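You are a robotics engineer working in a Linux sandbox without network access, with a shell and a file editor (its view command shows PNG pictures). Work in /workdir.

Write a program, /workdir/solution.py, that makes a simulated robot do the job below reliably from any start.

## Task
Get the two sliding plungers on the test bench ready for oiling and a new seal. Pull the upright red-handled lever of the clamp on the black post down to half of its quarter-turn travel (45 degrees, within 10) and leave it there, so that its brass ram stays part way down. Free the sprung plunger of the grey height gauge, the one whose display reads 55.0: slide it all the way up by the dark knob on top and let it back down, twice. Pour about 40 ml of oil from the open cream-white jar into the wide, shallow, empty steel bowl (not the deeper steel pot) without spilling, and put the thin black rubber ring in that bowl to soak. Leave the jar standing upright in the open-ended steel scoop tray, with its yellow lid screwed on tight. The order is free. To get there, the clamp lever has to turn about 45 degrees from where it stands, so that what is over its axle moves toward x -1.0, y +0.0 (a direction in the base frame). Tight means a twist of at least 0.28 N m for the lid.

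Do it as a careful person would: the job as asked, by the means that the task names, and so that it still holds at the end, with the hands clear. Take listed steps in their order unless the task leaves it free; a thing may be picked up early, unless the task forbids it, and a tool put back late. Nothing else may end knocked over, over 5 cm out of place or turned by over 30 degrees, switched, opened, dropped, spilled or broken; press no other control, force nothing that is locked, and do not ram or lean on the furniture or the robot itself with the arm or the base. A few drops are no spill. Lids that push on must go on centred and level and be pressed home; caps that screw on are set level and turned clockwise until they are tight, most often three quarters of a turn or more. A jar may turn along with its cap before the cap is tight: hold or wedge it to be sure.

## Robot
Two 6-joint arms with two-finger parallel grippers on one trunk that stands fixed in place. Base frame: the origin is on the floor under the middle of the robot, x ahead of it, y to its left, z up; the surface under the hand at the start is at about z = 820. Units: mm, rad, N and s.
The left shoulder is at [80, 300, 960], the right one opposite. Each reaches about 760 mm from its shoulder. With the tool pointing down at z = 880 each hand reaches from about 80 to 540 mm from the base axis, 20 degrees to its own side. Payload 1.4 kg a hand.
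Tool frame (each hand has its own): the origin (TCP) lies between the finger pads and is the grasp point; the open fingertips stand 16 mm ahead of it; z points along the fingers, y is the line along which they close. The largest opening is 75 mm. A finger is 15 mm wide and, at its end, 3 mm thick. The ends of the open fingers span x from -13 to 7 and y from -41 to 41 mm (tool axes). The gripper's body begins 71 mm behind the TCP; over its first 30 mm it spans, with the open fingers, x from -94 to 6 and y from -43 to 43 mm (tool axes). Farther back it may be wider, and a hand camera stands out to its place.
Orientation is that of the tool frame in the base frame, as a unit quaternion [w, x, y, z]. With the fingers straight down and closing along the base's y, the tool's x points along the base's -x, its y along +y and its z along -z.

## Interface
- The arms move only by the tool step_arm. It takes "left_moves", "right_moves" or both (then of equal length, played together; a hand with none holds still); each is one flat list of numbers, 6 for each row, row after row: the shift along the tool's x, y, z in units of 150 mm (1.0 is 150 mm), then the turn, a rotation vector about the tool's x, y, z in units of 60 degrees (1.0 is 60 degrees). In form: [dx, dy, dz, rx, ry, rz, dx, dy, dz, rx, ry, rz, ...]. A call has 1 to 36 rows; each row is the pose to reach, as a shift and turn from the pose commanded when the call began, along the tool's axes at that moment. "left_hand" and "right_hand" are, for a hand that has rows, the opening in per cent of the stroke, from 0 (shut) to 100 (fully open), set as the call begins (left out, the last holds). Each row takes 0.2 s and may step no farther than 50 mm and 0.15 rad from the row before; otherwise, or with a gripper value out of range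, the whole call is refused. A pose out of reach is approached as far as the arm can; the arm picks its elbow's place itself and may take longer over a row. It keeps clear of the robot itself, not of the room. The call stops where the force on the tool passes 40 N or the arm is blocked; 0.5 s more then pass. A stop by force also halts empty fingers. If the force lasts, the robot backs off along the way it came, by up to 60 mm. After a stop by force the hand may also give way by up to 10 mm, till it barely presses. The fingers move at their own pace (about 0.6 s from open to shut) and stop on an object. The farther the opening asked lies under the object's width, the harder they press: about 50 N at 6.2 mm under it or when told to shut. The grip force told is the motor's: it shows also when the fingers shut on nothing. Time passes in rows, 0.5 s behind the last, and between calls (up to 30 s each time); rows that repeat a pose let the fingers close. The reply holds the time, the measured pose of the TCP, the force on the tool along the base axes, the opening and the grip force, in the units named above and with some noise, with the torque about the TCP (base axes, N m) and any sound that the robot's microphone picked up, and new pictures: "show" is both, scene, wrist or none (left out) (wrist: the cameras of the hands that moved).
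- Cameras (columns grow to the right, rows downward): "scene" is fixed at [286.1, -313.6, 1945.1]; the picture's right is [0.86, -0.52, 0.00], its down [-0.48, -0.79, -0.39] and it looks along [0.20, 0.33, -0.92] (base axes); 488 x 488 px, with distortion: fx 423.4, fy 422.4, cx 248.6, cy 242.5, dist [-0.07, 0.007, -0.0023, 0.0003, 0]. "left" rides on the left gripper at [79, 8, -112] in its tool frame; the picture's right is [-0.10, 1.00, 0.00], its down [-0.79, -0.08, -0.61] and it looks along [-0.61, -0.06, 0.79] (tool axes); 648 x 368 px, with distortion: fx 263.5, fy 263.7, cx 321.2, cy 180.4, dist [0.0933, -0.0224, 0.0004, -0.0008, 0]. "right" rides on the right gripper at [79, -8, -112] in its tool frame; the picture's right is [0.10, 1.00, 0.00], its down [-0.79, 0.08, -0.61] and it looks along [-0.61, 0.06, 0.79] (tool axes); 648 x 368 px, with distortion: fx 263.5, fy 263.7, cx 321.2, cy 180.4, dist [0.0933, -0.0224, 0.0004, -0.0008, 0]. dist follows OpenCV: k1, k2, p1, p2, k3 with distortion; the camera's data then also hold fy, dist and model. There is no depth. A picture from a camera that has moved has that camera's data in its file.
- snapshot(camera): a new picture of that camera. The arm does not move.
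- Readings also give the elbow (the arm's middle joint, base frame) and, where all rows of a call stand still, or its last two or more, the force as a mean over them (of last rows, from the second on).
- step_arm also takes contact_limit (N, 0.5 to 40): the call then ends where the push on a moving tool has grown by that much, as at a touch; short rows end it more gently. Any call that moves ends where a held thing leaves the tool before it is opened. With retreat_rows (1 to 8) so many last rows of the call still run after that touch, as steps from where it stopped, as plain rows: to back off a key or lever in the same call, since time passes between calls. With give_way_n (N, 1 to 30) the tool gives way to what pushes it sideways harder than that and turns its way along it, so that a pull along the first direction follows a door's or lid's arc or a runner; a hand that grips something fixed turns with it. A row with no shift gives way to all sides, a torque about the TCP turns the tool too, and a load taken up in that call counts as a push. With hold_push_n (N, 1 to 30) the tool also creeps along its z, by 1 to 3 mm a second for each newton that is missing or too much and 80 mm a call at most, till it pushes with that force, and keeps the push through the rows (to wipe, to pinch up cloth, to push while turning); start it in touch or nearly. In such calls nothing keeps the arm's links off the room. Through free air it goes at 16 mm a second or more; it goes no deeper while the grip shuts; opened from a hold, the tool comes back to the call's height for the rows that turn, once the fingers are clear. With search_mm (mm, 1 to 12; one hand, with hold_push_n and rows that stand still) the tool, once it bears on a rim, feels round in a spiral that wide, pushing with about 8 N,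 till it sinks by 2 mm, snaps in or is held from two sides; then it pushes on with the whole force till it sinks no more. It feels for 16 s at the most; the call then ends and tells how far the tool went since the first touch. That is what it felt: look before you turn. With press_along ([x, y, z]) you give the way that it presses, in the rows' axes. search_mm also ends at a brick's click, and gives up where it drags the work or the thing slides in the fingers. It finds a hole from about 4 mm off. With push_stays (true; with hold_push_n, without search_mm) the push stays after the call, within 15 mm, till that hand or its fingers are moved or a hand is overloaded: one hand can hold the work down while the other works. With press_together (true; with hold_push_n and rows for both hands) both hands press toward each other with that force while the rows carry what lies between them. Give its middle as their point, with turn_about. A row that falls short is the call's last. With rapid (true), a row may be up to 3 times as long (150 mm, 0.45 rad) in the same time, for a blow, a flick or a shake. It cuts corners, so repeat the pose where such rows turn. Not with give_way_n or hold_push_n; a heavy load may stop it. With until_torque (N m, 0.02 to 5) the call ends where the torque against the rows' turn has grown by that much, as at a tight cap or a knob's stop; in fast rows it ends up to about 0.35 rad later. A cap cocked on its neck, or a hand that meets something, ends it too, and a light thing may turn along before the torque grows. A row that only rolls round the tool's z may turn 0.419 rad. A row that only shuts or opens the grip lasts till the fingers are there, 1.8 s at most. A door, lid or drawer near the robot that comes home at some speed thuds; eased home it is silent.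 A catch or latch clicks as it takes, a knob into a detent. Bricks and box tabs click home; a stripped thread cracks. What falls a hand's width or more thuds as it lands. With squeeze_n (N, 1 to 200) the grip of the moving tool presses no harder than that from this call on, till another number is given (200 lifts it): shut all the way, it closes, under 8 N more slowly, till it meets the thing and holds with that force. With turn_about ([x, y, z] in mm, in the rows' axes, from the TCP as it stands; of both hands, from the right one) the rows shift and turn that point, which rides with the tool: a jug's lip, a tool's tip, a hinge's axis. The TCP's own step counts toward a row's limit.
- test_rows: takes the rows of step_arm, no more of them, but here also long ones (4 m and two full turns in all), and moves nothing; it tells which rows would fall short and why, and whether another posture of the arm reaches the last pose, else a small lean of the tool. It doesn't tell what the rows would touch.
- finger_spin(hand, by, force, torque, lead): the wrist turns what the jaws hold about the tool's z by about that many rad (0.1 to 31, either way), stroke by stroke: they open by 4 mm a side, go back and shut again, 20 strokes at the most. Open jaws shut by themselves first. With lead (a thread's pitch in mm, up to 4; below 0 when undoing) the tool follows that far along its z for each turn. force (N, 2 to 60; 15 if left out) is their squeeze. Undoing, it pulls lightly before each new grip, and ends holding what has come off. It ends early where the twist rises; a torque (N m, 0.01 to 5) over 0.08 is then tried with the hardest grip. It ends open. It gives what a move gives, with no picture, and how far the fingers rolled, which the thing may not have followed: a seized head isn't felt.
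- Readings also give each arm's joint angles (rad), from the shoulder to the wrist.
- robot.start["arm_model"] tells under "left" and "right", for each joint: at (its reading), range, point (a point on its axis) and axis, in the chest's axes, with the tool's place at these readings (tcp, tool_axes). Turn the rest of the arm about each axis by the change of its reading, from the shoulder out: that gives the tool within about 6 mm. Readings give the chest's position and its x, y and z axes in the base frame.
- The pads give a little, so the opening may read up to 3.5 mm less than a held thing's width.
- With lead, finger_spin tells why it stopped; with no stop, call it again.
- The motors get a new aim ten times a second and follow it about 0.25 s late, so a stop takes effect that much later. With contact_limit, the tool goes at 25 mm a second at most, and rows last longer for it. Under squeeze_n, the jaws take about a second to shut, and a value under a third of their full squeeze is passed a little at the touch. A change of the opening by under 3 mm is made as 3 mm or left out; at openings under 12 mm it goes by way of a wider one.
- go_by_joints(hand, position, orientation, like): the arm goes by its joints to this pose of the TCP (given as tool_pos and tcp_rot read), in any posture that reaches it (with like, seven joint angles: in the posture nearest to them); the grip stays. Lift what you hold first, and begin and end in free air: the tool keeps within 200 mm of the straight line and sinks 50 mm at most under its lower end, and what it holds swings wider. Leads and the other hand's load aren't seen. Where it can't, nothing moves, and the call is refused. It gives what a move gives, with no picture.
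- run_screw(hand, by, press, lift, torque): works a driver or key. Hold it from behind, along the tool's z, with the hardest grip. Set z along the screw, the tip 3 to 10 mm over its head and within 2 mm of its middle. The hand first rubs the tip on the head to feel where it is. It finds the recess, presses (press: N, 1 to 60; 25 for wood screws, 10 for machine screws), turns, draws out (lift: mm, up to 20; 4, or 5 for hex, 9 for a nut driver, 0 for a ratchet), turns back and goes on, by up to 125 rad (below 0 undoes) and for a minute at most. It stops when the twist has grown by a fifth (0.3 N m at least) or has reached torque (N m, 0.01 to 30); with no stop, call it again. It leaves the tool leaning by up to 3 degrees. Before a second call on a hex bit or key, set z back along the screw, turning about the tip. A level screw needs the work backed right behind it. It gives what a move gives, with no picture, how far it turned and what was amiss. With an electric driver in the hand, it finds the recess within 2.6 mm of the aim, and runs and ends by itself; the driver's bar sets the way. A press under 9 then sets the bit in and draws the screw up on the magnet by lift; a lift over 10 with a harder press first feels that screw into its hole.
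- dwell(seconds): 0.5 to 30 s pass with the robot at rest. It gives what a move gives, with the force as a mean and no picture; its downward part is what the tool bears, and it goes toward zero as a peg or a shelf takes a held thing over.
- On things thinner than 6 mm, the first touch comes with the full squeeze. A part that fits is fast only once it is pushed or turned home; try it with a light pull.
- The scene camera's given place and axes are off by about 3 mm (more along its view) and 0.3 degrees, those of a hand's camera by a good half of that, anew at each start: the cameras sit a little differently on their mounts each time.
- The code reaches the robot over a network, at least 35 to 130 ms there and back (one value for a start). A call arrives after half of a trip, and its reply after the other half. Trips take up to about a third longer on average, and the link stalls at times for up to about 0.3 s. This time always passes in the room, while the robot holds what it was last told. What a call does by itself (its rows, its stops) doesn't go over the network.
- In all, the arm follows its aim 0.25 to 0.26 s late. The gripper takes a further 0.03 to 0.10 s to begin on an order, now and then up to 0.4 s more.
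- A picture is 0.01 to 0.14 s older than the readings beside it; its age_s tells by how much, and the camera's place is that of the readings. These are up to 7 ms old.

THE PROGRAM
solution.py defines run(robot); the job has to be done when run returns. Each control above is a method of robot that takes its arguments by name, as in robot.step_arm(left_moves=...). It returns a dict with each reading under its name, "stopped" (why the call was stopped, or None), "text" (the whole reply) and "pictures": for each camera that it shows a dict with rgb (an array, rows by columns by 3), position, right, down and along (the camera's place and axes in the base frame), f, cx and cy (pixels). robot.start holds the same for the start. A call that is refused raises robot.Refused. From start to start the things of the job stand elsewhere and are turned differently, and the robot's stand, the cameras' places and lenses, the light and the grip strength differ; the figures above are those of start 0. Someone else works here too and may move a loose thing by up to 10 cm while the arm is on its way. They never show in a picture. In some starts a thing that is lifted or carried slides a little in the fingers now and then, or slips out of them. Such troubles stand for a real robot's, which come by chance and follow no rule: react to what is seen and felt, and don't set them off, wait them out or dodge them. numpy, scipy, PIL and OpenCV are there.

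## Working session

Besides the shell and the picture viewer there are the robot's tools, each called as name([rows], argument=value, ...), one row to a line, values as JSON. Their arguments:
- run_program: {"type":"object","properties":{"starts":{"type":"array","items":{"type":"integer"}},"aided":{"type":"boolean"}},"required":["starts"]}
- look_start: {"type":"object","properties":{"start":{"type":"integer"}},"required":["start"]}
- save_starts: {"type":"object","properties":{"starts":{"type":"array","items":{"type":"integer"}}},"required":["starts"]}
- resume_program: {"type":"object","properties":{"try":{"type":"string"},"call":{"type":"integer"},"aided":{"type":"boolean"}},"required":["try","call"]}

Start 0 reads:
time: 0.0
left_tool_pos: [399.1, 300.4, 885.1]
left_tcp_rot: [0.005, 0.0, 1.0, -0.004]
left_force: [-1.7, -0.4, 0.6]
left_torque: [-0.04, 0.04, 0.03]
left_opening: 75.0
left_gripper_force: 0.0
left_joint angles: [-0.003, 0.466, 0.0, 1.627, 1.038, 1.564, -0.005]
left_elbow: [198.1, 301.1, 1196.0]
right_tool_pos: [395.0, -297.6, 884.2]
right_tcp_rot: [-0.005, -0.004, 1.0, 0.004]
right_force: [-0.3, -0.7, -0.9]
right_torque: [-0.01, 0.01, -0.03]
right_opening: 75.0
right_gripper_force: 0.1
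right_joint angles: [0.005, 0.469, 0.0, 1.628, 1.052, 1.562, -0.005]
right_elbow: [199.0, -298.9, 1195.1]
chest position: [0.1, -0.0, 960.0]
chest axes: [[1.0, 0.0, 0.0], [0.0, 1.0, 0.0], [0.0, 0.0, 1.0]]
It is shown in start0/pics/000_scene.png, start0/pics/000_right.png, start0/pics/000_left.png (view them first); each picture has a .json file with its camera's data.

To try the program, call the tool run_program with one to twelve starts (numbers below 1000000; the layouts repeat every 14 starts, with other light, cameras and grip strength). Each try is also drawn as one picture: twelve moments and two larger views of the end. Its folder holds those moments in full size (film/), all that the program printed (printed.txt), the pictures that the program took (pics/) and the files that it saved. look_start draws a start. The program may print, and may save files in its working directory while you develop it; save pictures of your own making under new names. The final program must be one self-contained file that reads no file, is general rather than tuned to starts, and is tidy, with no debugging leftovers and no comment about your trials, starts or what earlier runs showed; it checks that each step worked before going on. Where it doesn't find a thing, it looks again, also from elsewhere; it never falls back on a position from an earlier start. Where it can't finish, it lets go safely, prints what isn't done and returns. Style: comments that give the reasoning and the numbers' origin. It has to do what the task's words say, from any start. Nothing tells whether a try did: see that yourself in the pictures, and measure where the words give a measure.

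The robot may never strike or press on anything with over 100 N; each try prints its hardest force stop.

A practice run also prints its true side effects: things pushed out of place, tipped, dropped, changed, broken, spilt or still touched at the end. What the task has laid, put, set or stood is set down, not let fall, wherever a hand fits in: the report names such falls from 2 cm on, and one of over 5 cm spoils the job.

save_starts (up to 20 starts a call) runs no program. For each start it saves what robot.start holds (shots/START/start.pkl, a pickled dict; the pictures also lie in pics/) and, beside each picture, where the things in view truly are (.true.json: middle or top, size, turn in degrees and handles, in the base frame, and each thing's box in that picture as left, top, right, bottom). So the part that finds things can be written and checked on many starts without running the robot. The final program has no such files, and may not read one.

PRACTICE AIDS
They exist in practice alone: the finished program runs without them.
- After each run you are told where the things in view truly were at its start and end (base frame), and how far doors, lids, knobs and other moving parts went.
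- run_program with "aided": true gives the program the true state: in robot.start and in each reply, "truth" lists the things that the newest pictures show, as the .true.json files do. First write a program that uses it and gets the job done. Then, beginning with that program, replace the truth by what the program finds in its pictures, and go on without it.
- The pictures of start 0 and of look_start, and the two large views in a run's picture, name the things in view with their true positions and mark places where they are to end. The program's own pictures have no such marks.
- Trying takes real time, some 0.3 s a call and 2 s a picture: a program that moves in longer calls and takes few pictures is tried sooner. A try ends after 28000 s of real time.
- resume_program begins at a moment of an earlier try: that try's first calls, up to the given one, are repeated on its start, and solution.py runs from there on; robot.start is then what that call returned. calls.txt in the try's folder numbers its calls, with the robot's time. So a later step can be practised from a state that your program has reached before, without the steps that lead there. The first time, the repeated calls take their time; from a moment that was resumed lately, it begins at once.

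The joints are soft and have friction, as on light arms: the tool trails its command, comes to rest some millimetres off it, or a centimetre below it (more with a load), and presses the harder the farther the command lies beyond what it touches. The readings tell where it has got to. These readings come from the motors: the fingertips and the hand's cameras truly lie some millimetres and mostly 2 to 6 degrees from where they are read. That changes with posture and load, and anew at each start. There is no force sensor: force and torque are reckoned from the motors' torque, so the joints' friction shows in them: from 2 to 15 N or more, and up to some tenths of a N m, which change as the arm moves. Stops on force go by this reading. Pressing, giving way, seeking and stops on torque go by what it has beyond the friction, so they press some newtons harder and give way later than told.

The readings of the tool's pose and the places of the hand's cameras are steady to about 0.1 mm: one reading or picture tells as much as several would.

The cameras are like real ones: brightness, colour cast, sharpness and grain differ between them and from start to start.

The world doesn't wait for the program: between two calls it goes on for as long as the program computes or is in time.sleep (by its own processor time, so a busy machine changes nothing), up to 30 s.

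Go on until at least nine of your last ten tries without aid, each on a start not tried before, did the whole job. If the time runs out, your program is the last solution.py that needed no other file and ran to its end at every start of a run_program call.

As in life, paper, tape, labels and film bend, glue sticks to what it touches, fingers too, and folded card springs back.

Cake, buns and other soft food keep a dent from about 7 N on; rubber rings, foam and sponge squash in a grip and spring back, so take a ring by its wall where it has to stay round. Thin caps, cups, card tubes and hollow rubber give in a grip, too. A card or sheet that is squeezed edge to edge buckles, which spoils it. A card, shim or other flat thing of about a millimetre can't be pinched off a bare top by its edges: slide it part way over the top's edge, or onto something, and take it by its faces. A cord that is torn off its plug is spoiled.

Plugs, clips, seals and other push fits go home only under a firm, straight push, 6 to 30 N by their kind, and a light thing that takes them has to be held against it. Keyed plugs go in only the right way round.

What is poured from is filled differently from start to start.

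```bash
cd /workdir; ls -laR . | head -50; cat start0/pics/*.json; nproc; free -g; python3 -c "import numpy, scipy, cv2, PIL; print(numpy.__version__, scipy.__version__, cv2.__version__, PIL.__version__)"; python3 --version; pip list 2>/dev/null
```

```text
.:
total 16
drwxr-xr-x  4 agent agent 4096 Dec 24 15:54 .
drwxr-xr-x 22 root  root  4096 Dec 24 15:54 ..
drwxr-xr-x  2 agent agent 4096 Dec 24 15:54 pics
drwxr-xr-x  3 agent agent 4096 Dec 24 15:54 start0

./pics:
total 8
drwxr-xr-x 2 agent agent 4096 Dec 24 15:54 .
drwxr-xr-x 4 agent agent 4096 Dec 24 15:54 ..

./start0:
total 12
drwxr-xr-x 3 agent agent 4096 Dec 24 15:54 .
drwxr-xr-x 4 agent agent 4096 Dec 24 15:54 ..
drwxr-xr-x 2 agent agent 4096 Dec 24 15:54 pics

./start0/pics:
total 968
drwxr-xr-x 2 agent agent   4096 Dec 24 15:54 .
drwxr-xr-x 3 agent agent   4096 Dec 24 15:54 ..
-rw-r--r-- 1 agent agent    275 Jan  1  1970 000_left.json
-rw-r--r-- 1 agent agent 299169 Jan  1  1970 000_left.png
-rw-r--r-- 1 agent agent    272 Jan  1  1970 000_right.json
-rw-r--r-- 1 agent agent 256805 Jan  1  1970 000_right.png
-rw-r--r-- 1 agent agent    273 Jan  1  1970 000_scene.json
-rw-r--r-- 1 agent agent 405690 Jan  1  1970 000_scene.png
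{"position": [318.1, 309.7, 997.3], "right": [0.0987, 0.9951, -0.008], "down": [0.7817, -0.0725, 0.6194], "along": [0.6157, -0.0673, -0.7851], "f": 263.5, "cx": 321.2, "cy": 180.4, "fy": 263.7, "dist": [0.0933, -0.0224, 0.0004, -0.0008, 0], "model": "radial", "age_s": 0.052}{"position": [317.1, -307.4, 997.0], "right": [-0.106, 0.9944, 0.0092], "down": [0.7932, 0.079, 0.6038], "along": [0.5997, 0.0712, -0.797], "f": 263.5, "cx": 321.2, "cy": 180.4, "fy": 263.7, "dist": [0.0933, -0.0224, 0.0004, -0.0008, 0], "model": "radial", "age_s": 0.032}{"position": [286.1, -313.6, 1945.1], "right": [0.8555, -0.5179, 0.0], "down": [-0.4778, -0.7893, -0.3855], "along": [0.1997, 0.3298, -0.9227], "f": 423.4, "cx": 248.6, "cy": 242.5, "fy": 422.4, "dist": [-0.07, 0.007, -0.0023, 0.0003, 0], "model": "radial", "age_s": 0.045}2
               total        used        free      shared  buff/cache   available
Mem:               3           0           3           0           0           3
Swap:              0           0           0
2.3.5 1.16.1 4.12.0 12.3.0
Python 3.13.15
```

View /workdir/start0/pics/000_scene.png

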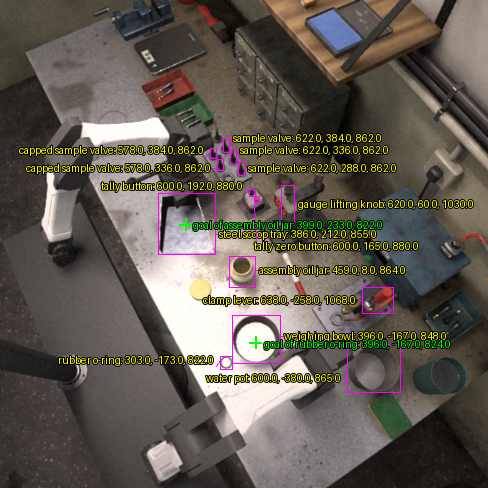

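View /workdir/start0/pics/000_right.png

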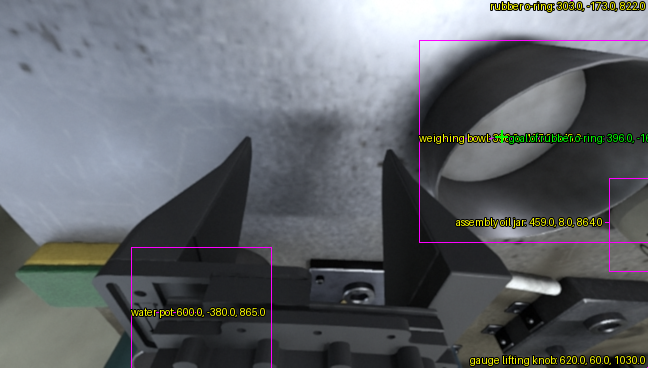

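View /workdir/start0/pics/000_left.png

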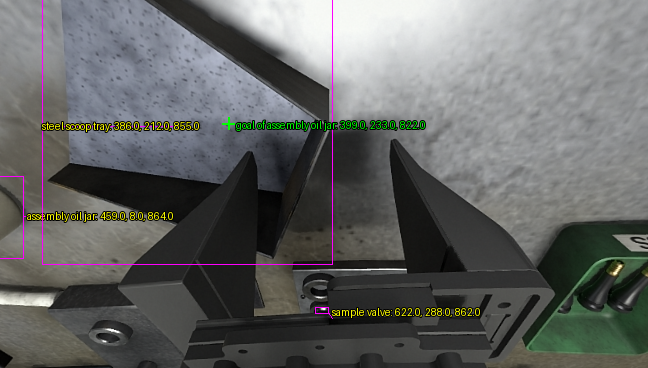

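save_starts(starts=[0,1,2,3,4,5,6,7,8,9,10,11,12,13,14,15,16,17,18,19])

```text
shots/0: start.pkl, pics/000_scene.true.json, pics/000_right.true.json, pics/000_left.true.json
shots/1: start.pkl, pics/000_scene.true.json, pics/000_right.true.json, pics/000_left.true.json
shots/2: start.pkl, pics/000_scene.true.json, pics/000_right.true.json, pics/000_left.true.json
shots/3: start.pkl, pics/000_scene.true.json, pics/000_right.true.json, pics/000_left.true.json
shots/4: start.pkl, pics/000_scene.true.json, pics/000_right.true.json, pics/000_left.true.json
shots/5: start.pkl, pics/000_scene.true.json, pics/000_right.true.json, pics/000_left.true.json
shots/6: start.pkl, pics/000_scene.true.json, pics/000_right.true.json, pics/000_left.true.json
shots/7: start.pkl, pics/000_scene.true.json, pics/000_right.true.json, pics/000_left.true.json
shots/8: start.pkl, pics/000_scene.true.json, pics/000_right.true.json, pics/000_left.true.json
shots/9: start.pkl, pics/000_scene.true.json, pics/000_right.true.json, pics/000_left.true.json
shots/10: start.pkl, pics/000_scene.true.json, pics/000_right.true.json, pics/000_left.true.json
start 11: the simulator could not run this start; take another
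shots/12: start.pkl, pics/000_scene.true.json, pics/000_right.true.json, pics/000_left.true.json
shots/13: start.pkl, pics/000_scene.true.json, pics/000_right.true.json, pics/000_left.true.json
shots/14: start.pkl, pics/000_scene.true.json, pics/000_right.true.json, pics/000_left.true.json
shots/15: start.pkl, pics/000_scene.true.json, pics/000_right.true.json, pics/000_left.true.json
shots/16: start.pkl, pics/000_scene.true.json, pics/000_right.true.json, pics/000_left.true.json
shots/17: start.pkl, pics/000_scene.true.json, pics/000_right.true.json, pics/000_left.true.json
shots/18: start.pkl, pics/000_scene.true.json, pics/000_right.true.json, pics/000_left.true.json
shots/19: start.pkl, pics/000_scene.true.json, pics/000_right.true.json, pics/000_left.true.json
```

```bash
cd /workdir; ls -R shots | head -40; cat shots/0/pics/*scene*.true.json
```

```text
shots:
0
1
10
12
13
14
15
16
17
18
19
2
3
4
5
6
7
8
9

shots/0:
pics
start.pkl

shots/0/pics:
000_left.json
000_left.png
000_left.true.json
000_right.json
000_right.png
000_right.true.json
000_scene.json
000_scene.png
000_scene.true.json

shots/1:
pics
start.pkl

{"time_s": 0.0, "things": [{"name": "clamp lever", "centre": [638.0, -258.0, 1068.0], "handles": [[638.0, -259.0, 1108.0]], "moves": "turns", "axis": [0.0, -1.0, 0.0], "pivot": [638.0, -244.0, 1003.0], "now": 0.0, "shut_open": [0.0, 90.0], "box": [362, 287, 393, 313]}, {"name": "gauge lifting knob", "centre": [620.0, 60.0, 1030.0], "handles": [[620.0, 60.0, 1069.0]], "moves": "slides", "axis": [0.0, 0.0, 1.0], "now": -0.0, "shut_open": [0.0, 40.0], "box": [281, 185, 294, 223]}, {"name": "rubber o-ring", "centre": [303.0, -173.0, 822.0], "size": [32.0, 30.0, 4.0], "yaw": -88.0, "tilt": 0, "foot_top_z": [820.0, 824.0], "box": [220, 356, 232, 369]}, {"name":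 "weigh bowl", "top": [396.0, -167.0, 824.0], "size": [76.0, 76.0], "yaw": -7.0}, {"name": "assembly oil jar", "centre": [459.0, 8.0, 864.0], "size": [68.0, 68.0, 88.0], "yaw": -26.0, "tilt": 0, "foot_top_z": [820.0, 908.0], "box": [229, 256, 255, 287]}, {"name": "weighing bowl", "centre": [396.0, -167.0, 848.0], "size": [120.0, 117.0, 55.0], "yaw": -7.0, "tilt": 0, "foot_top_z": [820.0, 875.0], "box": [232, 315, 280, 363]}, {"name": "steel scoop tray", "top": [399.0, 233.0, 822.0], "size": [80.0, 70.0], "yaw": 70.0}, {"name": "steel scoop tray", "centre": [386.0, 212.0, 855.0], "size": [172.0, 151.0, 70.0], "yaw": 70.0, "tilt": 0, "foot_top_z": [820.0, 890.0], "box": [158, 193, 215, 254]}, {"name": "capped sample valve", "centre": [578.0, 336.0, 862.0], "size": [18.0, 18.0, 60.0], "yaw": -180.0, "tilt": 0, "foot_top_z": [832.0, 892.0], "box": [217, 159, 223, 170]}, {"name": "capped sample valve", "centre": [578.0, 384.0, 862.0], "size": [18.0, 18.0, 60.0], "yaw": -180.0, "tilt": 0, "foot_top_z": [832.0, 892.0], "box": [210, 148, 216, 158]}, {"name": "water pot", "centre": [600.0, -380.0, 865.0], "size": [110.0, 107.0, 90.0], "yaw": 180.0, "tilt": 0, "foot_top_z": [820.0, 910.0], "box": [347, 344, 400, 392]}, {"name": "sample valve", "centre": [622.0, 288.0, 862.0], "size": [18.0, 18.0, 60.0], "yaw": -180.0, "tilt": 0, "foot_top_z": [832.0, 892.0], "box": [238, 161, 244, 175]}, {"name": "sample valve", "centre": [622.0, 336.0, 862.0], "size": [18.0, 18.0, 60.0], "yaw": -180.0, "tilt": 0, "foot_top_z": [832.0, 892.0], "box": [230, 149, 236, 164]}, {"name": "tally button", "centre": [600.0, 192.0, 880.0], "moves": "slides", "axis": [0.0, 0.0, -1.0], "now": -0.0, "shut_open": [0.0, 4.0], "box": [249, 189, 255, 196]}, {"name": "sample valve", "centre": [622.0, 384.0, 862.0],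 "size": [18.0, 18.0, 60.0], "yaw": -180.0, "tilt": 0, "foot_top_z": [832.0, 892.0], "box": [223, 138, 229, 152]}, {"name": "tally zero button", "centre": [600.0, 165.0, 880.0], "moves": "slides", "axis": [0.0, 0.0, -1.0], "now": -0.0, "shut_open": [0.0, 4.0], "box": [254, 196, 259, 203]}]}
```

```bash
cd /workdir; cat > dump.py <<'E'
import json,pickle,glob,os,sys
for s in sorted(map(int,os.listdir('shots'))):
    f=f'shots/{s}/pics/000_scene.true.json'
    if not os.path.exists(f): continue
    t=json.load(open(f))['things']
    c=json.load(open(f'shots/{s}/pics/000_scene.json'))
    print('---',s,c['position'],c['along'],c['f'])
    for x in t:
        if 'valve' in x['name'] or 'tally' in x['name']: continue
        print('  ',{k:v for k,v in x.items() if k not in('box','tilt','moves','now')})
E
python3 dump.py | head -150; python3 -c "
import pickle
d=pickle.load(open('shots/0/start.pkl','rb'))
for k,v in d.items():
    if k=='pictures':
        for c,p in v.items(): print(c,{a:(b.shape if hasattr(b,'shape') else b) for a,b in p.items()})
    else: print(k,repr(v))
"
```

```text
--- 0 [286.1, -313.6, 1945.1] [0.1997, 0.3298, -0.9227] 423.4
   {'name': 'clamp lever', 'centre': [638.0, -258.0, 1068.0], 'handles': [[638.0, -259.0, 1108.0]], 'axis': [0.0, -1.0, 0.0], 'pivot': [638.0, -244.0, 1003.0], 'shut_open': [0.0, 90.0]}
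   {'name': 'gauge lifting knob', 'centre': [620.0, 60.0, 1030.0], 'handles': [[620.0, 60.0, 1069.0]], 'axis': [0.0, 0.0, 1.0], 'shut_open': [0.0, 40.0]}
   {'name': 'rubber o-ring', 'centre': [303.0, -173.0, 822.0], 'size': [32.0, 30.0, 4.0], 'yaw': -88.0, 'foot_top_z': [820.0, 824.0]}
   {'name': 'weigh bowl', 'top': [396.0, -167.0, 824.0], 'size': [76.0, 76.0], 'yaw': -7.0}
   {'name': 'assembly oil jar', 'centre': [459.0, 8.0, 864.0], 'size': [68.0, 68.0, 88.0], 'yaw': -26.0, 'foot_top_z': [820.0, 908.0]}
   {'name': 'weighing bowl', 'centre': [396.0, -167.0, 848.0], 'size': [120.0, 117.0, 55.0], 'yaw': -7.0, 'foot_top_z': [820.0, 875.0]}
   {'name': 'steel scoop tray', 'top': [399.0, 233.0, 822.0], 'size': [80.0, 70.0], 'yaw': 70.0}
   {'name': 'steel scoop tray', 'centre': [386.0, 212.0, 855.0], 'size': [172.0, 151.0, 70.0], 'yaw': 70.0, 'foot_top_z': [820.0, 890.0]}
   {'name': 'water pot', 'centre': [600.0, -380.0, 865.0], 'size': [110.0, 107.0, 90.0], 'yaw': 180.0, 'foot_top_z': [820.0, 910.0]}
--- 1 [440.0, 553.0, 2253.4] [-0.0023, -0.3917, -0.9201] 575.0
   {'name': 'clamp lever', 'centre': [688.0, -208.0, 1068.0], 'handles': [[688.0, -209.0, 1108.0]], 'axis': [0.0, -1.0, 0.0], 'pivot': [688.0, -194.0, 1003.0], 'shut_open': [0.0, 90.0]}
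   {'name': 'gauge lifting knob', 'centre': [670.0, 110.0, 1030.0], 'handles': [[670.0, 110.0, 1069.0]], 'axis': [0.0, 0.0, 1.0], 'shut_open': [0.0, 40.0]}
   {'name': 'rubber o-ring', 'centre': [321.0, -14.0, 822.0], 'size': [32.0, 30.0, 4.0], 'yaw': -121.0, 'foot_top_z': [820.0, 824.0]}
   {'name': 'weigh bowl', 'top': [421.0, -158.0, 824.0], 'size': [76.0, 76.0], 'yaw': -96.0}
   {'name': 'assembly oil jar', 'centre': [431.0, -16.0, 864.0], 'size': [68.0, 68.0, 88.0], 'yaw': -23.0, 'foot_top_z': [820.0, 908.0]}
   {'name': 'weighing bowl', 'centre': [421.0, -158.0, 848.0], 'size': [120.0, 117.0, 55.0], 'yaw': -96.0, 'foot_top_z': [820.0, 875.0]}
   {'name': 'steel scoop tray', 'top': [431.0, 359.0, 822.0], 'size': [80.0, 70.0], 'yaw': 106.0}
   {'name': 'steel scoop tray', 'centre': [433.0, 334.0, 855.0], 'size': [172.0, 151.0, 70.0], 'yaw': 106.0, 'foot_top_z': [820.0, 890.0]}
   {'name': 'lid', 'centre': [390.0, 80.0, 827.0], 'size': [58.0, 57.0, 15.0], 'yaw': -180.0, 'foot_top_z': [820.0, 835.0]}
   {'name': 'dust cap', 'centre': [628.0, 386.0, 889.0], 'size': [13.0, 12.0, 13.0], 'yaw': -180.0, 'foot_top_z': [882.0, 895.0]}
   {'name': 'water pot', 'centre': [650.0, -330.0, 865.0], 'size': [110.0, 107.0, 90.0], 'yaw': 180.0, 'foot_top_z': [820.0, 910.0]}
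   {'name': 'dust cap', 'centre': [628.0, 434.0, 889.0], 'size': [13.0, 12.0, 13.0], 'yaw': -180.0, 'foot_top_z': [882.0, 895.0]}
--- 2 [247.1, 77.6, 1984.1] [0.252, -0.1412, -0.9574] 403.5
   {'name': 'clamp lever', 'centre': [688.0, -258.0, 1068.0], 'handles': [[688.0, -259.0, 1108.0]], 'axis': [0.0, -1.0, 0.0], 'pivot': [688.0, -244.0, 1003.0], 'shut_open': [0.0, 90.0]}
   {'name': 'gauge lifting knob', 'centre': [670.0, 60.0, 1030.0], 'handles': [[670.0, 60.0, 1069.0]], 'axis': [0.0, 0.0, 1.0], 'shut_open': [0.0, 40.0]}
   {'name': 'rubber o-ring', 'centre': [288.0, -158.0, 822.0], 'size': [32.0, 30.0, 4.0], 'yaw': 100.0, 'foot_top_z': [820.0, 824.0]}
   {'name': 'weigh bowl', 'top': [425.0, -175.0, 824.0], 'size': [76.0, 76.0], 'yaw': 166.0}
   {'name': 'assembly oil jar', 'centre': [503.0, -40.0, 864.0], 'size': [68.0, 68.0, 88.0], 'yaw': 101.0, 'foot_top_z': [820.0, 908.0]}
   {'name': 'weighing bowl', 'centre': [425.0, -175.0, 848.0], 'size': [120.0, 117.0, 55.0], 'yaw': 166.0, 'foot_top_z': [820.0, 875.0]}
   {'name': 'steel scoop tray', 'top': [454.0, 217.0, 822.0], 'size': [80.0, 70.0], 'yaw': 73.0}
   {'name': 'steel scoop tray', 'centre': [442.0, 195.0, 855.0], 'size': [172.0, 151.0, 70.0], 'yaw': 73.0, 'foot_top_z': [820.0, 890.0]}
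   {'name': 'water pot', 'centre': [650.0, -380.0, 865.0], 'size': [110.0, 107.0, 90.0], 'yaw': 180.0, 'foot_top_z': [820.0, 910.0]}
   {'name': 'lid', 'centre': [390.0, 30.0, 827.0], 'size': [58.0, 57.0, 15.0], 'yaw': -180.0, 'foot_top_z': [820.0, 835.0]}
   {'name': 'clamp ram', 'centre': [660.0, -230.0, 982.0], 'axis': [0.0, 0.0, -1.0], 'shut_open': [0.0, 33.0]}
   {'name': 'marker cap', 'centre': [623.0, -110.0, 830.0], 'size': [18.0, 20.0, 44.0], 'yaw': -10.0, 'foot_top_z': [820.0, 841.0]}
   {'name': 'sponge', 'centre': [630.0, -495.0, 836.0], 'corners': [[600.0, -540.0, 849.0], [660.0, -540.0, 823.0], [660.0, -450.0, 823.0], [600.0, -450.0, 823.0]], 'top_z': 852.0}
   {'name': 'dust cap', 'centre': [628.0, 384.0, 889.0], 'size': [13.0, 12.0, 13.0], 'yaw': -180.0, 'foot_top_z': [882.0, 895.0]}
--- 3 [376.0, -66.4, 1976.1] [0.1435, 0.0343, -0.9891] 482.3
   {'name': 'clamp lever', 'centre': [688.0, -208.0, 1068.0], 'handles': [[688.0, -209.0, 1108.0]], 'axis': [0.0, -1.0, 0.0], 'pivot': [688.0, -194.0, 1003.0], 'shut_open': [0.0, 90.0]}
   {'name': 'gauge lifting knob', 'centre': [670.0, 110.0, 1030.0], 'handles': [[670.0, 110.0, 1069.0]], 'axis': [0.0, 0.0, 1.0], 'shut_open': [0.0, 40.0]}
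   {'name': 'rubber o-ring', 'centre': [436.0, -69.0, 822.0], 'size': [32.0, 30.0, 4.0], 'yaw': -89.0, 'foot_top_z': [820.0, 824.0]}
   {'name': 'weigh bowl', 'top': [493.0, -239.0, 824.0], 'size': [76.0, 76.0], 'yaw': -8.0}
   {'name': 'assembly oil jar', 'centre': [513.0, 56.0, 864.0], 'size': [68.0, 68.0, 88.0], 'yaw': 69.0, 'foot_top_z': [820.0, 908.0]}
   {'name': 'weighing bowl', 'centre': [493.0, -239.0, 848.0], 'size': [120.0, 117.0, 55.0], 'yaw': -8.0, 'foot_top_z': [820.0, 875.0]}
   {'name': 'steel scoop tray', 'top': [438.0, 261.0, 822.0], 'size': [80.0, 70.0], 'yaw': 26.0}
   {'name': 'steel scoop tray', 'centre': [414.0, 255.0, 855.0], 'size': [172.0, 151.0, 70.0], 'yaw': 26.0, 'foot_top_z': [820.0, 890.0]}
   {'name': 'lid', 'centre': [390.0, 80.0, 827.0], 'size': [58.0, 57.0, 15.0], 'yaw': -180.0, 'foot_top_z': [820.0, 835.0]}
   {'name': 'dust cap', 'centre': [628.0, 386.0, 889.0], 'size': [13.0, 12.0, 13.0], 'yaw': -180.0, 'foot_top_z': [882.0, 895.0]}
   {'name': 'water pot', 'centre': [650.0, -330.0, 865.0], 'size': [110.0, 107.0, 90.0], 'yaw': 180.0, 'foot_top_z': [820.0, 910.0]}
   {'name': 'dust cap', 'centre': [628.0, 434.0, 889.0], 'size': [13.0, 12.0, 13.0], 'yaw': -180.0, 'foot_top_z': [882.0, 895.0]}
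--- 4 [198.8, -123.0, 1949.6] [0.3387, 0.1838, -0.9227] 412.2
   {'name': 'clamp lever', 'centre': [688.0, -208.0, 1068.0], 'handles': [[688.0, -209.0, 1108.0]], 'axis': [0.0, -1.0, 0.0], 'pivot': [688.0, -194.0, 1003.0], 'shut_open': [0.0, 90.0]}
   {'name': 'gauge lifting knob', 'centre': [670.0, 110.0, 1030.0], 'handles': [[670.0, 110.0, 1069.0]], 'axis': [0.0, 0.0, 1.0], 'shut_open': [0.0, 40.0]}
   {'name': 'rubber o-ring', 'centre': [381.0, -86.0, 822.0], 'size': [32.0, 30.0, 4.0], 'yaw': -162.0, 'foot_top_z': [820.0, 824.0]}
   {'name': 'weigh bowl', 'top': [502.0, -93.0, 824.0], 'size': [76.0, 76.0], 'yaw': 143.0}
   {'name': 'assembly oil jar', 'centre': [502.0, 113.0, 864.0], 'size': [68.0, 68.0, 88.0], 'yaw': 91.0, 'foot_top_z': [820.0, 908.0]}
   {'name': 'weighing bowl', 'centre': [502.0, -93.0, 848.0], 'size': [120.0, 117.0, 55.0], 'yaw': 143.0, 'foot_top_z': [820.0, 875.0]}
   {'name': 'steel scoop tray', 'top': [381.0, 271.0, 822.0], 'size': [80.0, 70.0], 'yaw': -90.0}
   {'name': 'steel scoop tray', 'centre': [386.0, 295.0, 855.0], 'size': [172.0, 151.0, 70.0], 'yaw': -90.0, 'foot_top_z': [820.0, 890.0]}
   {'name': 'lid', 'centre': [390.0, 80.0, 827.0], 'size': [58.0, 57.0, 15.0], 'yaw': -180.0, 'foot_top_z': [820.0, 835.0]}
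   {'name': 'water pot', 'centre': [650.0, -330.0, 865.0], 'size': [110.0, 107.0, 90.0], 'yaw': 180.0, 'foot_top_z': [820.0, 910.0]}
   {'name': 'sponge', 'centre': [630.0, -445.0, 836.0], 'corners': [[600.0, -490.0, 849.0], [660.0, -490.0, 823.0], [660.0, -400.0, 823.0], [600.0, -400.0, 823.0]], 'top_z': 852.0}
--- 5 [136.8, -169.5, 1943.2] [0.3965, 0.2029, -0.8954] 400.7
   {'name': 'clamp lever', 'centre': [688.0, -258.0, 1068.0], 'handles': [[688.0, -259.0, 1108.0]], 'axis': [0.0, -1.0, 0.0], 'pivot': [688.0, -244.0, 1003.0], 'shut_open': [0.0, 90.0]}
   {'name': 'gauge lifting knob', 'centre': [670.0, 60.0, 1030.0], 'handles': [[670.0, 60.0, 1069.0]], 'axis': [0.0, 0.0, 1.0], 'shut_open': [0.0, 40.0]}
   {'name': 'rubber o-ring', 'centre': [331.0, -148.0, 822.0], 'size': [32.0, 30.0, 4.0], 'yaw': -34.0, 'foot_top_z': [820.0, 824.0]}
   {'name': 'weigh bowl', 'top': [512.0, -209.0, 824.0], 'size': [76.0, 76.0], 'yaw': 14.0}
   {'name': 'assembly oil jar', 'centre': [485.0, -18.0, 864.0], 'size': [68.0, 68.0, 88.0], 'yaw': -29.0, 'foot_top_z': [820.0, 908.0]}
   {'name': 'weighing bowl', 'centre': [512.0, -209.0, 848.0], 'size': [120.0, 117.0, 55.0], 'yaw': 14.0, 'foot_top_z': [820.0, 875.0]}
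   {'name': 'steel scoop tray', 'top': [389.0, 240.0, 822.0], 'size': [80.0, 70.0], 'yaw': -64.0}
   {'name': 'steel scoop tray', 'centre': [383.0, 264.0, 855.0], 'size': [172.0, 151.0, 70.0], 'yaw': -64.0, 'foot_top_z': [820.0, 890.0]}
   {'name': 'dust cap', 'centre': [628.0, 432.0, 889.0], 'size': [13.0, 12.0, 13.0], 'yaw': -180.0, 'foot_top_z': [882.0, 895.0]}
   {'name': 'water pot', 'centre': [650.0, -380.0, 865.0], 'size': [110.0, 107.0, 90.0], 'yaw': 180.0, 'foot_top_z': [820.0, 910.0]}
   {'name': 'lid', 'centre': [390.0, 30.0, 827.0], 'size': [58.0, 57.0, 15.0], 'yaw': -180.0, 'foot_top_z': [820.0, 835.0]}
--- 6 [339.2, -185.7, 1976.5] [0.1667, 0.1004, -0.9809] 429.3
   {'name': 'clamp lever', 'centre': [688.0, -258.0, 1068.0], 'handles': [[688.0, -259.0, 1108.0]], 'axis': [0.0, -1.0, 0.0], 'pivot': [688.0, -244.0, 1003.0], 'shut_open': [0.0, 90.0]}
   {'name': 'gauge lifting knob', 'centre': [670.0, 60.0, 1030.0], 'handles': [[670.0, 60.0, 1069.0]], 'axis': [0.0, 0.0, 1.0], 'shut_open': [0.0, 40.0]}
   {'name': 'rubber o-ring', 'centre': [380.0, -113.0, 822.0], 'size': [32.0, 30.0, 4.0], 'yaw': -170.0, 'foot_top_z': [820.0, 824.0]}
   {'name': 'weigh bowl', 'top': [396.0, -239.0, 824.0], 'size': [76.0, 76.0], 'yaw': -153.0}
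   {'name': 'assembly oil jar', 'centre': [463.0, -60.0, 864.0], 'size': [68.0, 68.0, 88.0], 'yaw': 4.0, 'foot_top_z': [820.0, 908.0]}
   {'name': 'weighing bowl', 'centre': [396.0, -239.0, 848.0], 'size': [120.0, 117.0, 55.0], 'yaw': -153.0, 'foot_top_z': [820.0, 875.0]}
   {'name': 'steel scoop tray', 'top': [436.0, 248.0, 822.0], 'size': [80.0, 70.0], 'yaw': 53.0}
   {'name': 'steel scoop tray', 'centre': [417.0, 232.0, 855.0], 'size': [172.0, 151.0, 70.0], 'yaw': 53.0, 'foot_top_z': [820.0, 890.0]}
   {'name': 'dust cap', 'centre': [628.0, 336.0, 889.0], 'size': [13.0, 12.0, 13.0], 'yaw': -180.0, 'foot_top_z': [882.0, 895.0]}
   {'name': 'dust cap', 'centre': [628.0, 384.0, 889.0], 'size': [13.0, 12.0, 13.0], 'yaw': -180.0, 'foot_top_z': [882.0, 895.0]}
   {'name': 'dust cap', 'centre': [628.0, 432.0, 889.0], 'size': [13.0, 12.0, 13.0], 'yaw': -180.0, 'foot_top_z': [882.0, 895.0]}
   {'name': 'water pot', 'centre': [650.0, -380.0, 865.0], 'size': [110.0, 107.0, 90.0], 'yaw': 180.0, 'foot_top_z': [820.0, 910.0]}
--- 7 [181.4, 34.1, 1950.3] [0.3229, -0.0286, -0.946] 435.0
   {'name': 'clamp lever', 'centre': [688.0, -208.0, 1068.0], 'handles': [[688.0, -209.0, 1108.0]], 'axis': [0.0, -1.0, 0.0], 'pivot': [688.0, -194.0, 1003.0], 'shut_open': [0.0, 90.0]}
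   {'name': 'gauge lifting knob', 'centre': [670.0, 110.0, 1030.0], 'handles': [[670.0, 110.0, 1069.0]], 'axis': [0.0, 0.0, 1.0], 'shut_open': [0.0, 40.0]}
   {'name': 'rubber o-ring', 'centre': [304.0, -89.0, 822.0], 'size': [32.0, 30.0, 4.0], 'yaw': 153.0, 'foot_top_z': [820.0, 824.0]}
   {'name': 'weigh bowl', 'top': [462.0, -121.0, 824.0], 'size': [76.0, 76.0], 'yaw': -54.0}
   {'name': 'assembly oil jar', 'centre': [519.0, 50.0, 864.0], 'size': [68.0, 68.0, 88.0], 'yaw': -132.0, 'foot_top_z': [820.0, 908.0]}
   {'name': 'weighing bowl', 'centre': [462.0, -121.0, 848.0], 'size': [120.0, 117.0, 55.0], 'yaw': -54.0, 'foot_top_z': [820.0, 875.0]}
   {'name': 'steel scoop tray', 'top': [395.0, 268.0, 822.0], 'size': [80.0, 70.0], 'yaw': 76.0}
   {'name': 'steel scoop tray', 'centre': [384.0, 246.0, 855.0], 'size': [172.0, 151.0, 70.0], 'yaw': 76.0, 'foot_top_z': [820.0, 890.0]}
   {'name': 'lid', 'centre': [390.0, 80.0, 827.0], 'size': [58.0, 57.0, 15.0], 'yaw': -180.0, 'foot_top_z': [820.0, 835.0]}
   {'name': 'dust cap', 'centre': [628.0, 386.0, 889.0], 'size': [13.0, 12.0, 13.0], 'yaw': -180.0, 'foot_top_z': [882.0, 895.0]}
   {'name': 'water pot', 'centre': [650.0, -330.0, 865.0], 'size': [110.0, 107.0, 90.0], 'yaw': 180.0, 'foot_top_z': [820.0, 910.0]}
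   {'name': 'dust cap', 'centre': [628.0, 434.0, 889.0], 'size': [13.0, 12.0, 13.0], 'yaw': -180.0, 'foot_top_z': [882.0, 895.0]}
--- 8 [472.4, -405.6, 2292.9] [-0.0138, 0.3261, -0.9452] 613.6
   {'name': 'clamp lever', 'centre': [688.0, -258.0, 1068.0], 'handles': [[688.0, -259.0, 1108.0]], 'axis': [0.0, -1.0, 0.0], 'pivot': [688.0, -244.0, 1003.0], 'shut_open': [0.0, 90.0]}
   {'name': 'gauge lifting knob', 'centre': [670.0, 60.0, 1030.0], 'handles': [[670.0, 60.0, 1069.0]], 'axis': [0.0, 0.0, 1.0], 'shut_open': [0.0, 40.0]}
   {'name': 'rubber o-ring', 'centre': [399.0, -202.0, 822.0], 'size': [32.0, 30.0, 4.0], 'yaw': -176.0, 'foot_top_z': [820.0, 824.0]}
   {'name': 'weigh bowl', 'top': [511.0, -170.0, 824.0], 'size': [76.0, 76.0], 'yaw': -107.0}
   {'name': 'assembly oil jar', 'centre': [482.0, -13.0, 864.0], 'size': [68.0, 68.0, 88.0], 'yaw': 71.0, 'foot_top_z': [820.0, 908.0]}
   {'name': 'weighing bowl', 'centre': [511.0, -170.0, 848.0], 'size': [120.0, 117.0, 55.0], 'yaw': -107.0, 'foot_top_z': [820.0, 875.0]}
   {'name': 'steel scoop tray', 'top': [495.0, 309.0, 822.0], 'size': [80.0, 70.0], 'yaw': 15.0}
   {'name': 'steel scoop tray', 'centre': [471.0, 308.0, 855.0], 'size': [172.0, 151.0, 70.0], 'yaw': 15.0, 'foot_top_z': [820.0, 890.0]}
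   {'name': 'dust cap', 'centre': [628.0, 336.0, 889.0], 'size': [13.0, 12.0, 13.0], 'yaw': -180.0, 'foot_top_z': [882.0, 895.0]}
   {'name': 'dust cap', 'centre': [628.0, 384.0, 889.0], 'size': [13.0, 12.0, 13.0], 'yaw': -180.0, 'foot_top_z': [882.0, 895.0]}
   {'name': 'dust cap', 'centre': [628.0, 432.0, 889.0], 'size': [13.0, 12.0, 13.0], 'yaw': -180.0, 'foot_top_z': [882.0, 895.0]}
   {'name': 'water pot', 'centre': [650.0, -380.0, 865.0], 'size': [110.0, 107.0, 90.0], 'yaw': 180.0, 'foot_top_z': [820.0, 910.0]}
   {'name': 'lid', 'centre': [390.0, 30.0, 827.0], 'size': [58.0, 57.0, 15.0], 'yaw': -180.0, 'foot_top_z': [820.0, 835.0]}
--- 9 [360.5, -112.3, 1990.1] [0.1343, 0.0677, -0.9886] 428.8
   {'name': 'clamp lever', 'centre': [688.0, -258.0, 1068.0], 'handles': [[688.0, -259.0, 1108.0]], 'axis': [0.0, -1.0, 0.0], 'pivot': [688.0, -244.0, 1003.0], 'shut_open': [0.0, 90.0]}
   {'name': 'gauge lifting knob', 'centre': [670.0, 60.0, 1030.0], 'handles': [[670.0, 60.0, 1069.0]], 'axis': [0.0, 0.0, 1.0], 'shut_open': [0.0, 40.0]}
   {'name': 'rubber o-ring', 'centre': [300.0, -41.0, 822.0], 'size': [32.0, 30.0, 4.0], 'yaw': -124.0, 'foot_top_z': [820.0, 824.0]}
   {'name': 'weigh bowl', 'top': [419.0, -183.0, 824.0], 'size': [76.0, 76.0], 'yaw': 42.0}
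   {'name': 'assembly oil jar', 'centre': [495.0, 9.0, 864.0], 'size': [68.0, 68.0, 88.0], 'yaw': 90.0, 'foot_top_z': [820.0, 908.0]}
   {'name': 'weighing bowl', 'centre': [419.0, -183.0, 848.0], 'size': [120.0, 117.0, 55.0], 'yaw': 42.0, 'foot_top_z': [820.0, 875.0]}
   {'name': 'steel scoop tray', 'top': [426.0, 193.0, 822.0], 'size': [80.0, 70.0], 'yaw': 95.0}
   {'name': 'steel scoop tray', 'centre': [423.0, 168.0, 855.0], 'size': [172.0, 151.0, 70.0], 'yaw': 95.0, 'foot_top_z': [820.0, 890.0]}
   {'name': 'dust cap', 'centre': [628.0, 336.0, 889.0], 'size': [13.0, 12.0, 13.0], 'yaw': -180.0, 'foot_top_z': [882.0, 895.0]}
   {'name': 'dust cap', 'centre': [628.0, 384.0, 889.0], 'size': [13.0, 12.0, 13.0], 'yaw': -180.0, 'foot_top_z': [882.0, 895.0]}
   {'name': 'dust cap', 'centre': [628.0, 432.0, 889.0], 'size': [13.0, 12.0, 13.0], 'yaw': -180.0, 'foot_top_z': [882.0, 895.0]}
   {'name': 'water pot', 'centre': [650.0, -380.0, 865.0], 'size': [110.0, 107.0, 90.0], 'yaw': 180.0, 'foot_top_z': [820.0, 910.0]}
--- 10 [58.3, 181.8, 1931.9] [0.4036, -0.2297, -0.8856] 415.2
   {'name': 'clamp lever', 'centre': [638.0, -258.0, 1068.0], 'handles': [[638.0, -259.0, 1108.0]], 'axis': [0.0, -1.0, 0.0], 'pivot': [638.0, -244.0, 1003.0], 'shut_open': [0.0, 90.0]}
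   {'name': 'gauge lifting knob', 'centre': [620.0, 60.0, 1030.0], 'handles': [[620.0, 60.0, 1069.0]], 'axis': [0.0, 0.0, 1.0], 'shut_open': [0.0, 40.0]}
   {'name': 'rubber o-ring', 'centre': [350.0, -151.0, 822.0], 'size': [32.0, 30.0, 4.0], 'yaw': 2.0, 'foot_top_z': [820.0, 824.0]}
   {'name': 'weigh bowl', 'top': [453.0, -181.0, 824.0], 'size': [76.0, 76.0], 'yaw': 95.0}
   {'name': 'assembly oil jar', 'centre': [448.0, 10.0, 864.0], 'size': [68.0, 68.0, 88.0], 'yaw': 35.0, 'foot_top_z': [820.0, 908.0]}
   {'name': 'weighing bowl', 'centre': [453.0, -181.0, 848.0], 'size': [120.0, 117.0, 55.0], 'yaw': 95.0, 'foot_top_z': [820.0, 875.0]}
   {'name': 'steel scoop tray', 'top': [416.0, 228.0, 822.0], 'size': [80.0, 70.0], 'yaw': -144.0}
   {'name': 'steel scoop tray', 'centre': [438.0, 238.0, 855.0], 'size': [172.0, 151.0, 70.0], 'yaw': -144.0, 'foot_top_z': [820.0, 890.0]}
   {'name': 'water pot', 'centre': [600.0, -380.0, 865.0], 'size': [110.0, 107.0, 90.0], 'yaw': 180.0, 'foot_top_z': [820.0, 910.0]}
   {'name': 'dust cap', 'centre': [578.0, 432.0, 889.0], 'size': [13.0, 12.0, 13.0], 'yaw': -180.0, 'foot_top_z': [882.0, 895.0]}
   {'name': 'clamp ram', 'centre': [610.0, -230.0, 982.0], 'axis': [0.0, 0.0, -1.0], 'shut_open': [0.0, 33.0]}
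--- 12 [379.2, -159.0, 2001.0] [0.1139, 0.1724, -0.9784] 384.6
   {'name': 'clamp lever', 'centre': [688.0, -258.0, 1068.0], 'handles': [[688.0, -259.0, 1108.0]], 'axis': [0.0, -1.0, 0.0], 'pivot': [688.0, -244.0, 1003.0], 'shut_open': [0.0, 90.0]}
   {'name': 'gauge lifting knob', 'centre': [670.0, 60.0, 1030.0], 'handles': [[670.0, 60.0, 1069.0]], 'axis': [0.0, 0.0, 1.0], 'shut_open': [0.0, 40.0]}
   {'name': 'rubber o-ring', 'centre': [385.0, -212.0, 822.0], 'size': [32.0, 30.0, 4.0], 'yaw': -37.0, 'foot_top_z': [820.0, 824.0]}
   {'name': 'weigh bowl', 'top': [503.0, -203.0, 824.0], 'size': [76.0, 76.0], 'yaw': 20.0}
   {'name': 'assembly oil jar', 'centre': [453.0, -46.0, 864.0], 'size': [68.0, 68.0, 88.0], 'yaw': 92.0, 'foot_top_z': [820.0, 908.0]}
   {'name': 'weighing bowl', 'centre': [503.0, -203.0, 848.0], 'size': [120.0, 117.0, 55.0], 'yaw': 20.0, 'foot_top_z': [820.0, 875.0]}
   {'name': 'steel scoop tray', 'top': [353.0, 206.0, 822.0], 'size': [80.0, 70.0], 'yaw': 151.0}
   {'name': 'steel scoop tray', 'centre': [372.0, 190.0, 855.0], 'size': [172.0, 151.0, 70.0], 'yaw': 151.0, 'foot_top_z': [820.0, 890.0]}
   {'name': 'water pot', 'centre': [650.0, -380.0, 865.0], 'size': [110.0, 107.0, 90.0], 'yaw': 180.0, 'foot_top_z': [820.0, 910.0]}
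stopped None
text 'time: 0.0\nleft_tool_pos: [399.1, 300.4, 885.1]\nleft_tcp_rot: [0.005, 0.0, 1.0, -0.004]\nleft_force: [-1.7, -0.4, 0.6]\nleft_torque: [-0.04, 0.04, 0.03]\nleft_opening: 75.0\nleft_gripper_force: 0.0\nleft_joint angles: [-0.003, 0.466, 0.0, 1.627, 1.038, 1.564, -0.005]\nleft_elbow: [198.1, 301.1, 1196.0]\nright_tool_pos: [395.0, -297.6, 884.2]\nright_tcp_rot: [-0.005, -0.004, 1.0, 0.004]\nright_force: [-0.3, -0.7, -0.9]\nright_torque: [-0.01, 0.01, -0.03]\nright_opening: 75.0\nright_gripper_force: 0.1\nright_joint angles: [0.005, 0.469, 0.0, 1.628, 1.052, 1.562, -0.005]\nright_elbow: [199.0, -298.9, 1195.1]\nchest position: [0.1, -0.0, 960.0]\nchest axes: [[1.0, 0.0, 0.0], [0.0, 1.0, 0.0], [0.0, 0.0, 1.0]]'
time 0.0
left_tool_pos [399.1, 300.4, 885.1]
left_tcp_rot [0.005, 0.0, 1.0, -0.004]
left_force [-1.7, -0.4, 0.6]
left_torque [-0.04, 0.04, 0.03]
left_opening 75.0
left_gripper_force 0.0
left_joint angles [-0.003, 0.466, 0.0, 1.627, 1.038, 1.564, -0.005]
left_elbow [198.1, 301.1, 1196.0]
right_tool_pos [395.0, -297.6, 884.2]
right_tcp_rot [-0.005, -0.004, 1.0, 0.004]
right_force [-0.3, -0.7, -0.9]
right_torque [-0.01, 0.01, -0.03]
right_opening 75.0
right_gripper_force 0.1
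right_joint angles [0.005, 0.469, 0.0, 1.628, 1.052, 1.562, -0.005]
right_elbow [199.0, -298.9, 1195.1]
chest position [0.1, -0.0, 960.0]
chest axes [[1.0, 0.0, 0.0], [0.0, 1.0, 0.0], [0.0, 0.0, 1.0]]
scene {'position': (3,), 'right': (3,), 'down': (3,), 'along': (3,), 'f': 423.4, 'cx': 248.6, 'cy': 242.5, 'fy': 422.4, 'dist': (5,), 'model': 'radial', 'age_s': 0.045, 'rgb': (488, 488, 3)}
right {'position': (3,), 'right': (3,), 'down': (3,), 'along': (3,), 'f': 263.5, 'cx': 321.2, 'cy': 180.4, 'fy': 263.7, 'dist': (5,), 'model': 'radial', 'age_s': 0.032, 'rgb': (368, 648, 3)}
left {'position': (3,), 'right': (3,), 'down': (3,), 'along': (3,), 'f': 263.5, 'cx': 321.2, 'cy': 180.4, 'fy': 263.7, 'dist': (5,), 'model': 'radial', 'age_s': 0.052, 'rgb': (368, 648, 3)}
arm_model {'left': {'at': [-0.00401, 0.4653, 0.0, 1.627, 1.03917, 1.56312, -0.00471], 'range': [[-2.58309, 3.01942], [-1.53589, 2.05949], [0.0, 0.0], [0.03491, 3.05433], [-1.53589, 1.53589], [0.03491, 3.10669], [-2.05949, 2.05949]], 'point': [[60.0, 300.0, -40.9], [80.0, 300.1, 0.0], [80.0, 300.1, 0.0], [198.5, 300.5, 235.9], [440.8, 301.5, 165.9], [481.0, 301.7, 92.3], [441.9, 301.3, 56.6]], 'axis': [[0.0, 0.0, -1.0], [-0.0041, 1.0, 0.0], [0.0, 0.0, 0.0], [-0.0041, 1.0, 0.0], [-0.0041, 1.0, 0.0], [0.9999, 0.0041, 0.0101], [-0.0101, 0.0077, 0.9999]], 'slides': [False, False, False, False, False, False, False], 'tcp': [399.2, 300.3, -74.8], 'tool_axes': [[-1.0, 0.0006, -0.0101], [0.0007, 1.0, -0.0077], [0.0101, -0.0077, -0.9999]]}, 'right': {'at': [0.00436, 0.46897, 0.0, 1.62926, 1.05313, 1.56207, -0.00471], 'range': [[-2.58309, 3.01942], [-1.53589, 2.05949], [0.0, 0.0], [0.03491, 3.05433], [-1.53589, 1.53589], [0.03491, 3.10669], [-2.05949, 2.05949]], 'point': [[60.0, -300.0, -40.9], [80.0, -299.9, 0.0], [80.0, -299.9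, 0.0], [199.3, -299.4, 235.5], [441.2, -298.3, 164.0], [480.0, -298.1, 89.6], [440.2, -298.0, 54.7]], 'axis': [[0.0, 0.0, 1.0], [-0.0044, 1.0, 0.0], [0.0, 0.0, 0.0], [-0.0044, 1.0, 0.0], [-0.0044, 1.0, 0.0], [-0.9999, -0.0044, 0.0098], [-0.0098, 0.0087, -0.9999]], 'slides': [False, False, False, False, False, False, False], 'tcp': [394.9, -297.3, -75.8], 'tool_axes': [[-0.9999, -0.0092, 0.0098], [-0.0091, 0.9999, 0.0088], [-0.0098, 0.0087, -0.9999]]}}
```

```bash
cd /workdir; mkdir -p v; python3 -c "
import cv2,numpy as np,os
ims=[]
for s in [0,1,2,3,4,5,6,7,8,9,10,12,13,14,15,16]:
    im=cv2.imread(f'shots/{s}/pics/000_scene.png'); cv2.putText(im,str(s),(5,25),0,0.9,(0,255,255),2); ims.append(im)
for k in range(2):
    a=ims[k*8:k*8+8]
    cv2.imwrite(f'v/m{k}.png',np.vstack([np.hstack(a[:4]),np.hstack(a[4:])]))
im=cv2.imread('shots/0/pics/000_scene.png')
cv2.imwrite('v/s0.png',cv2.resize(im[120:440,130:450],None,fx=4,fy=4,interpolation=cv2.INTER_CUBIC))
"
```

```text
(no output)
```

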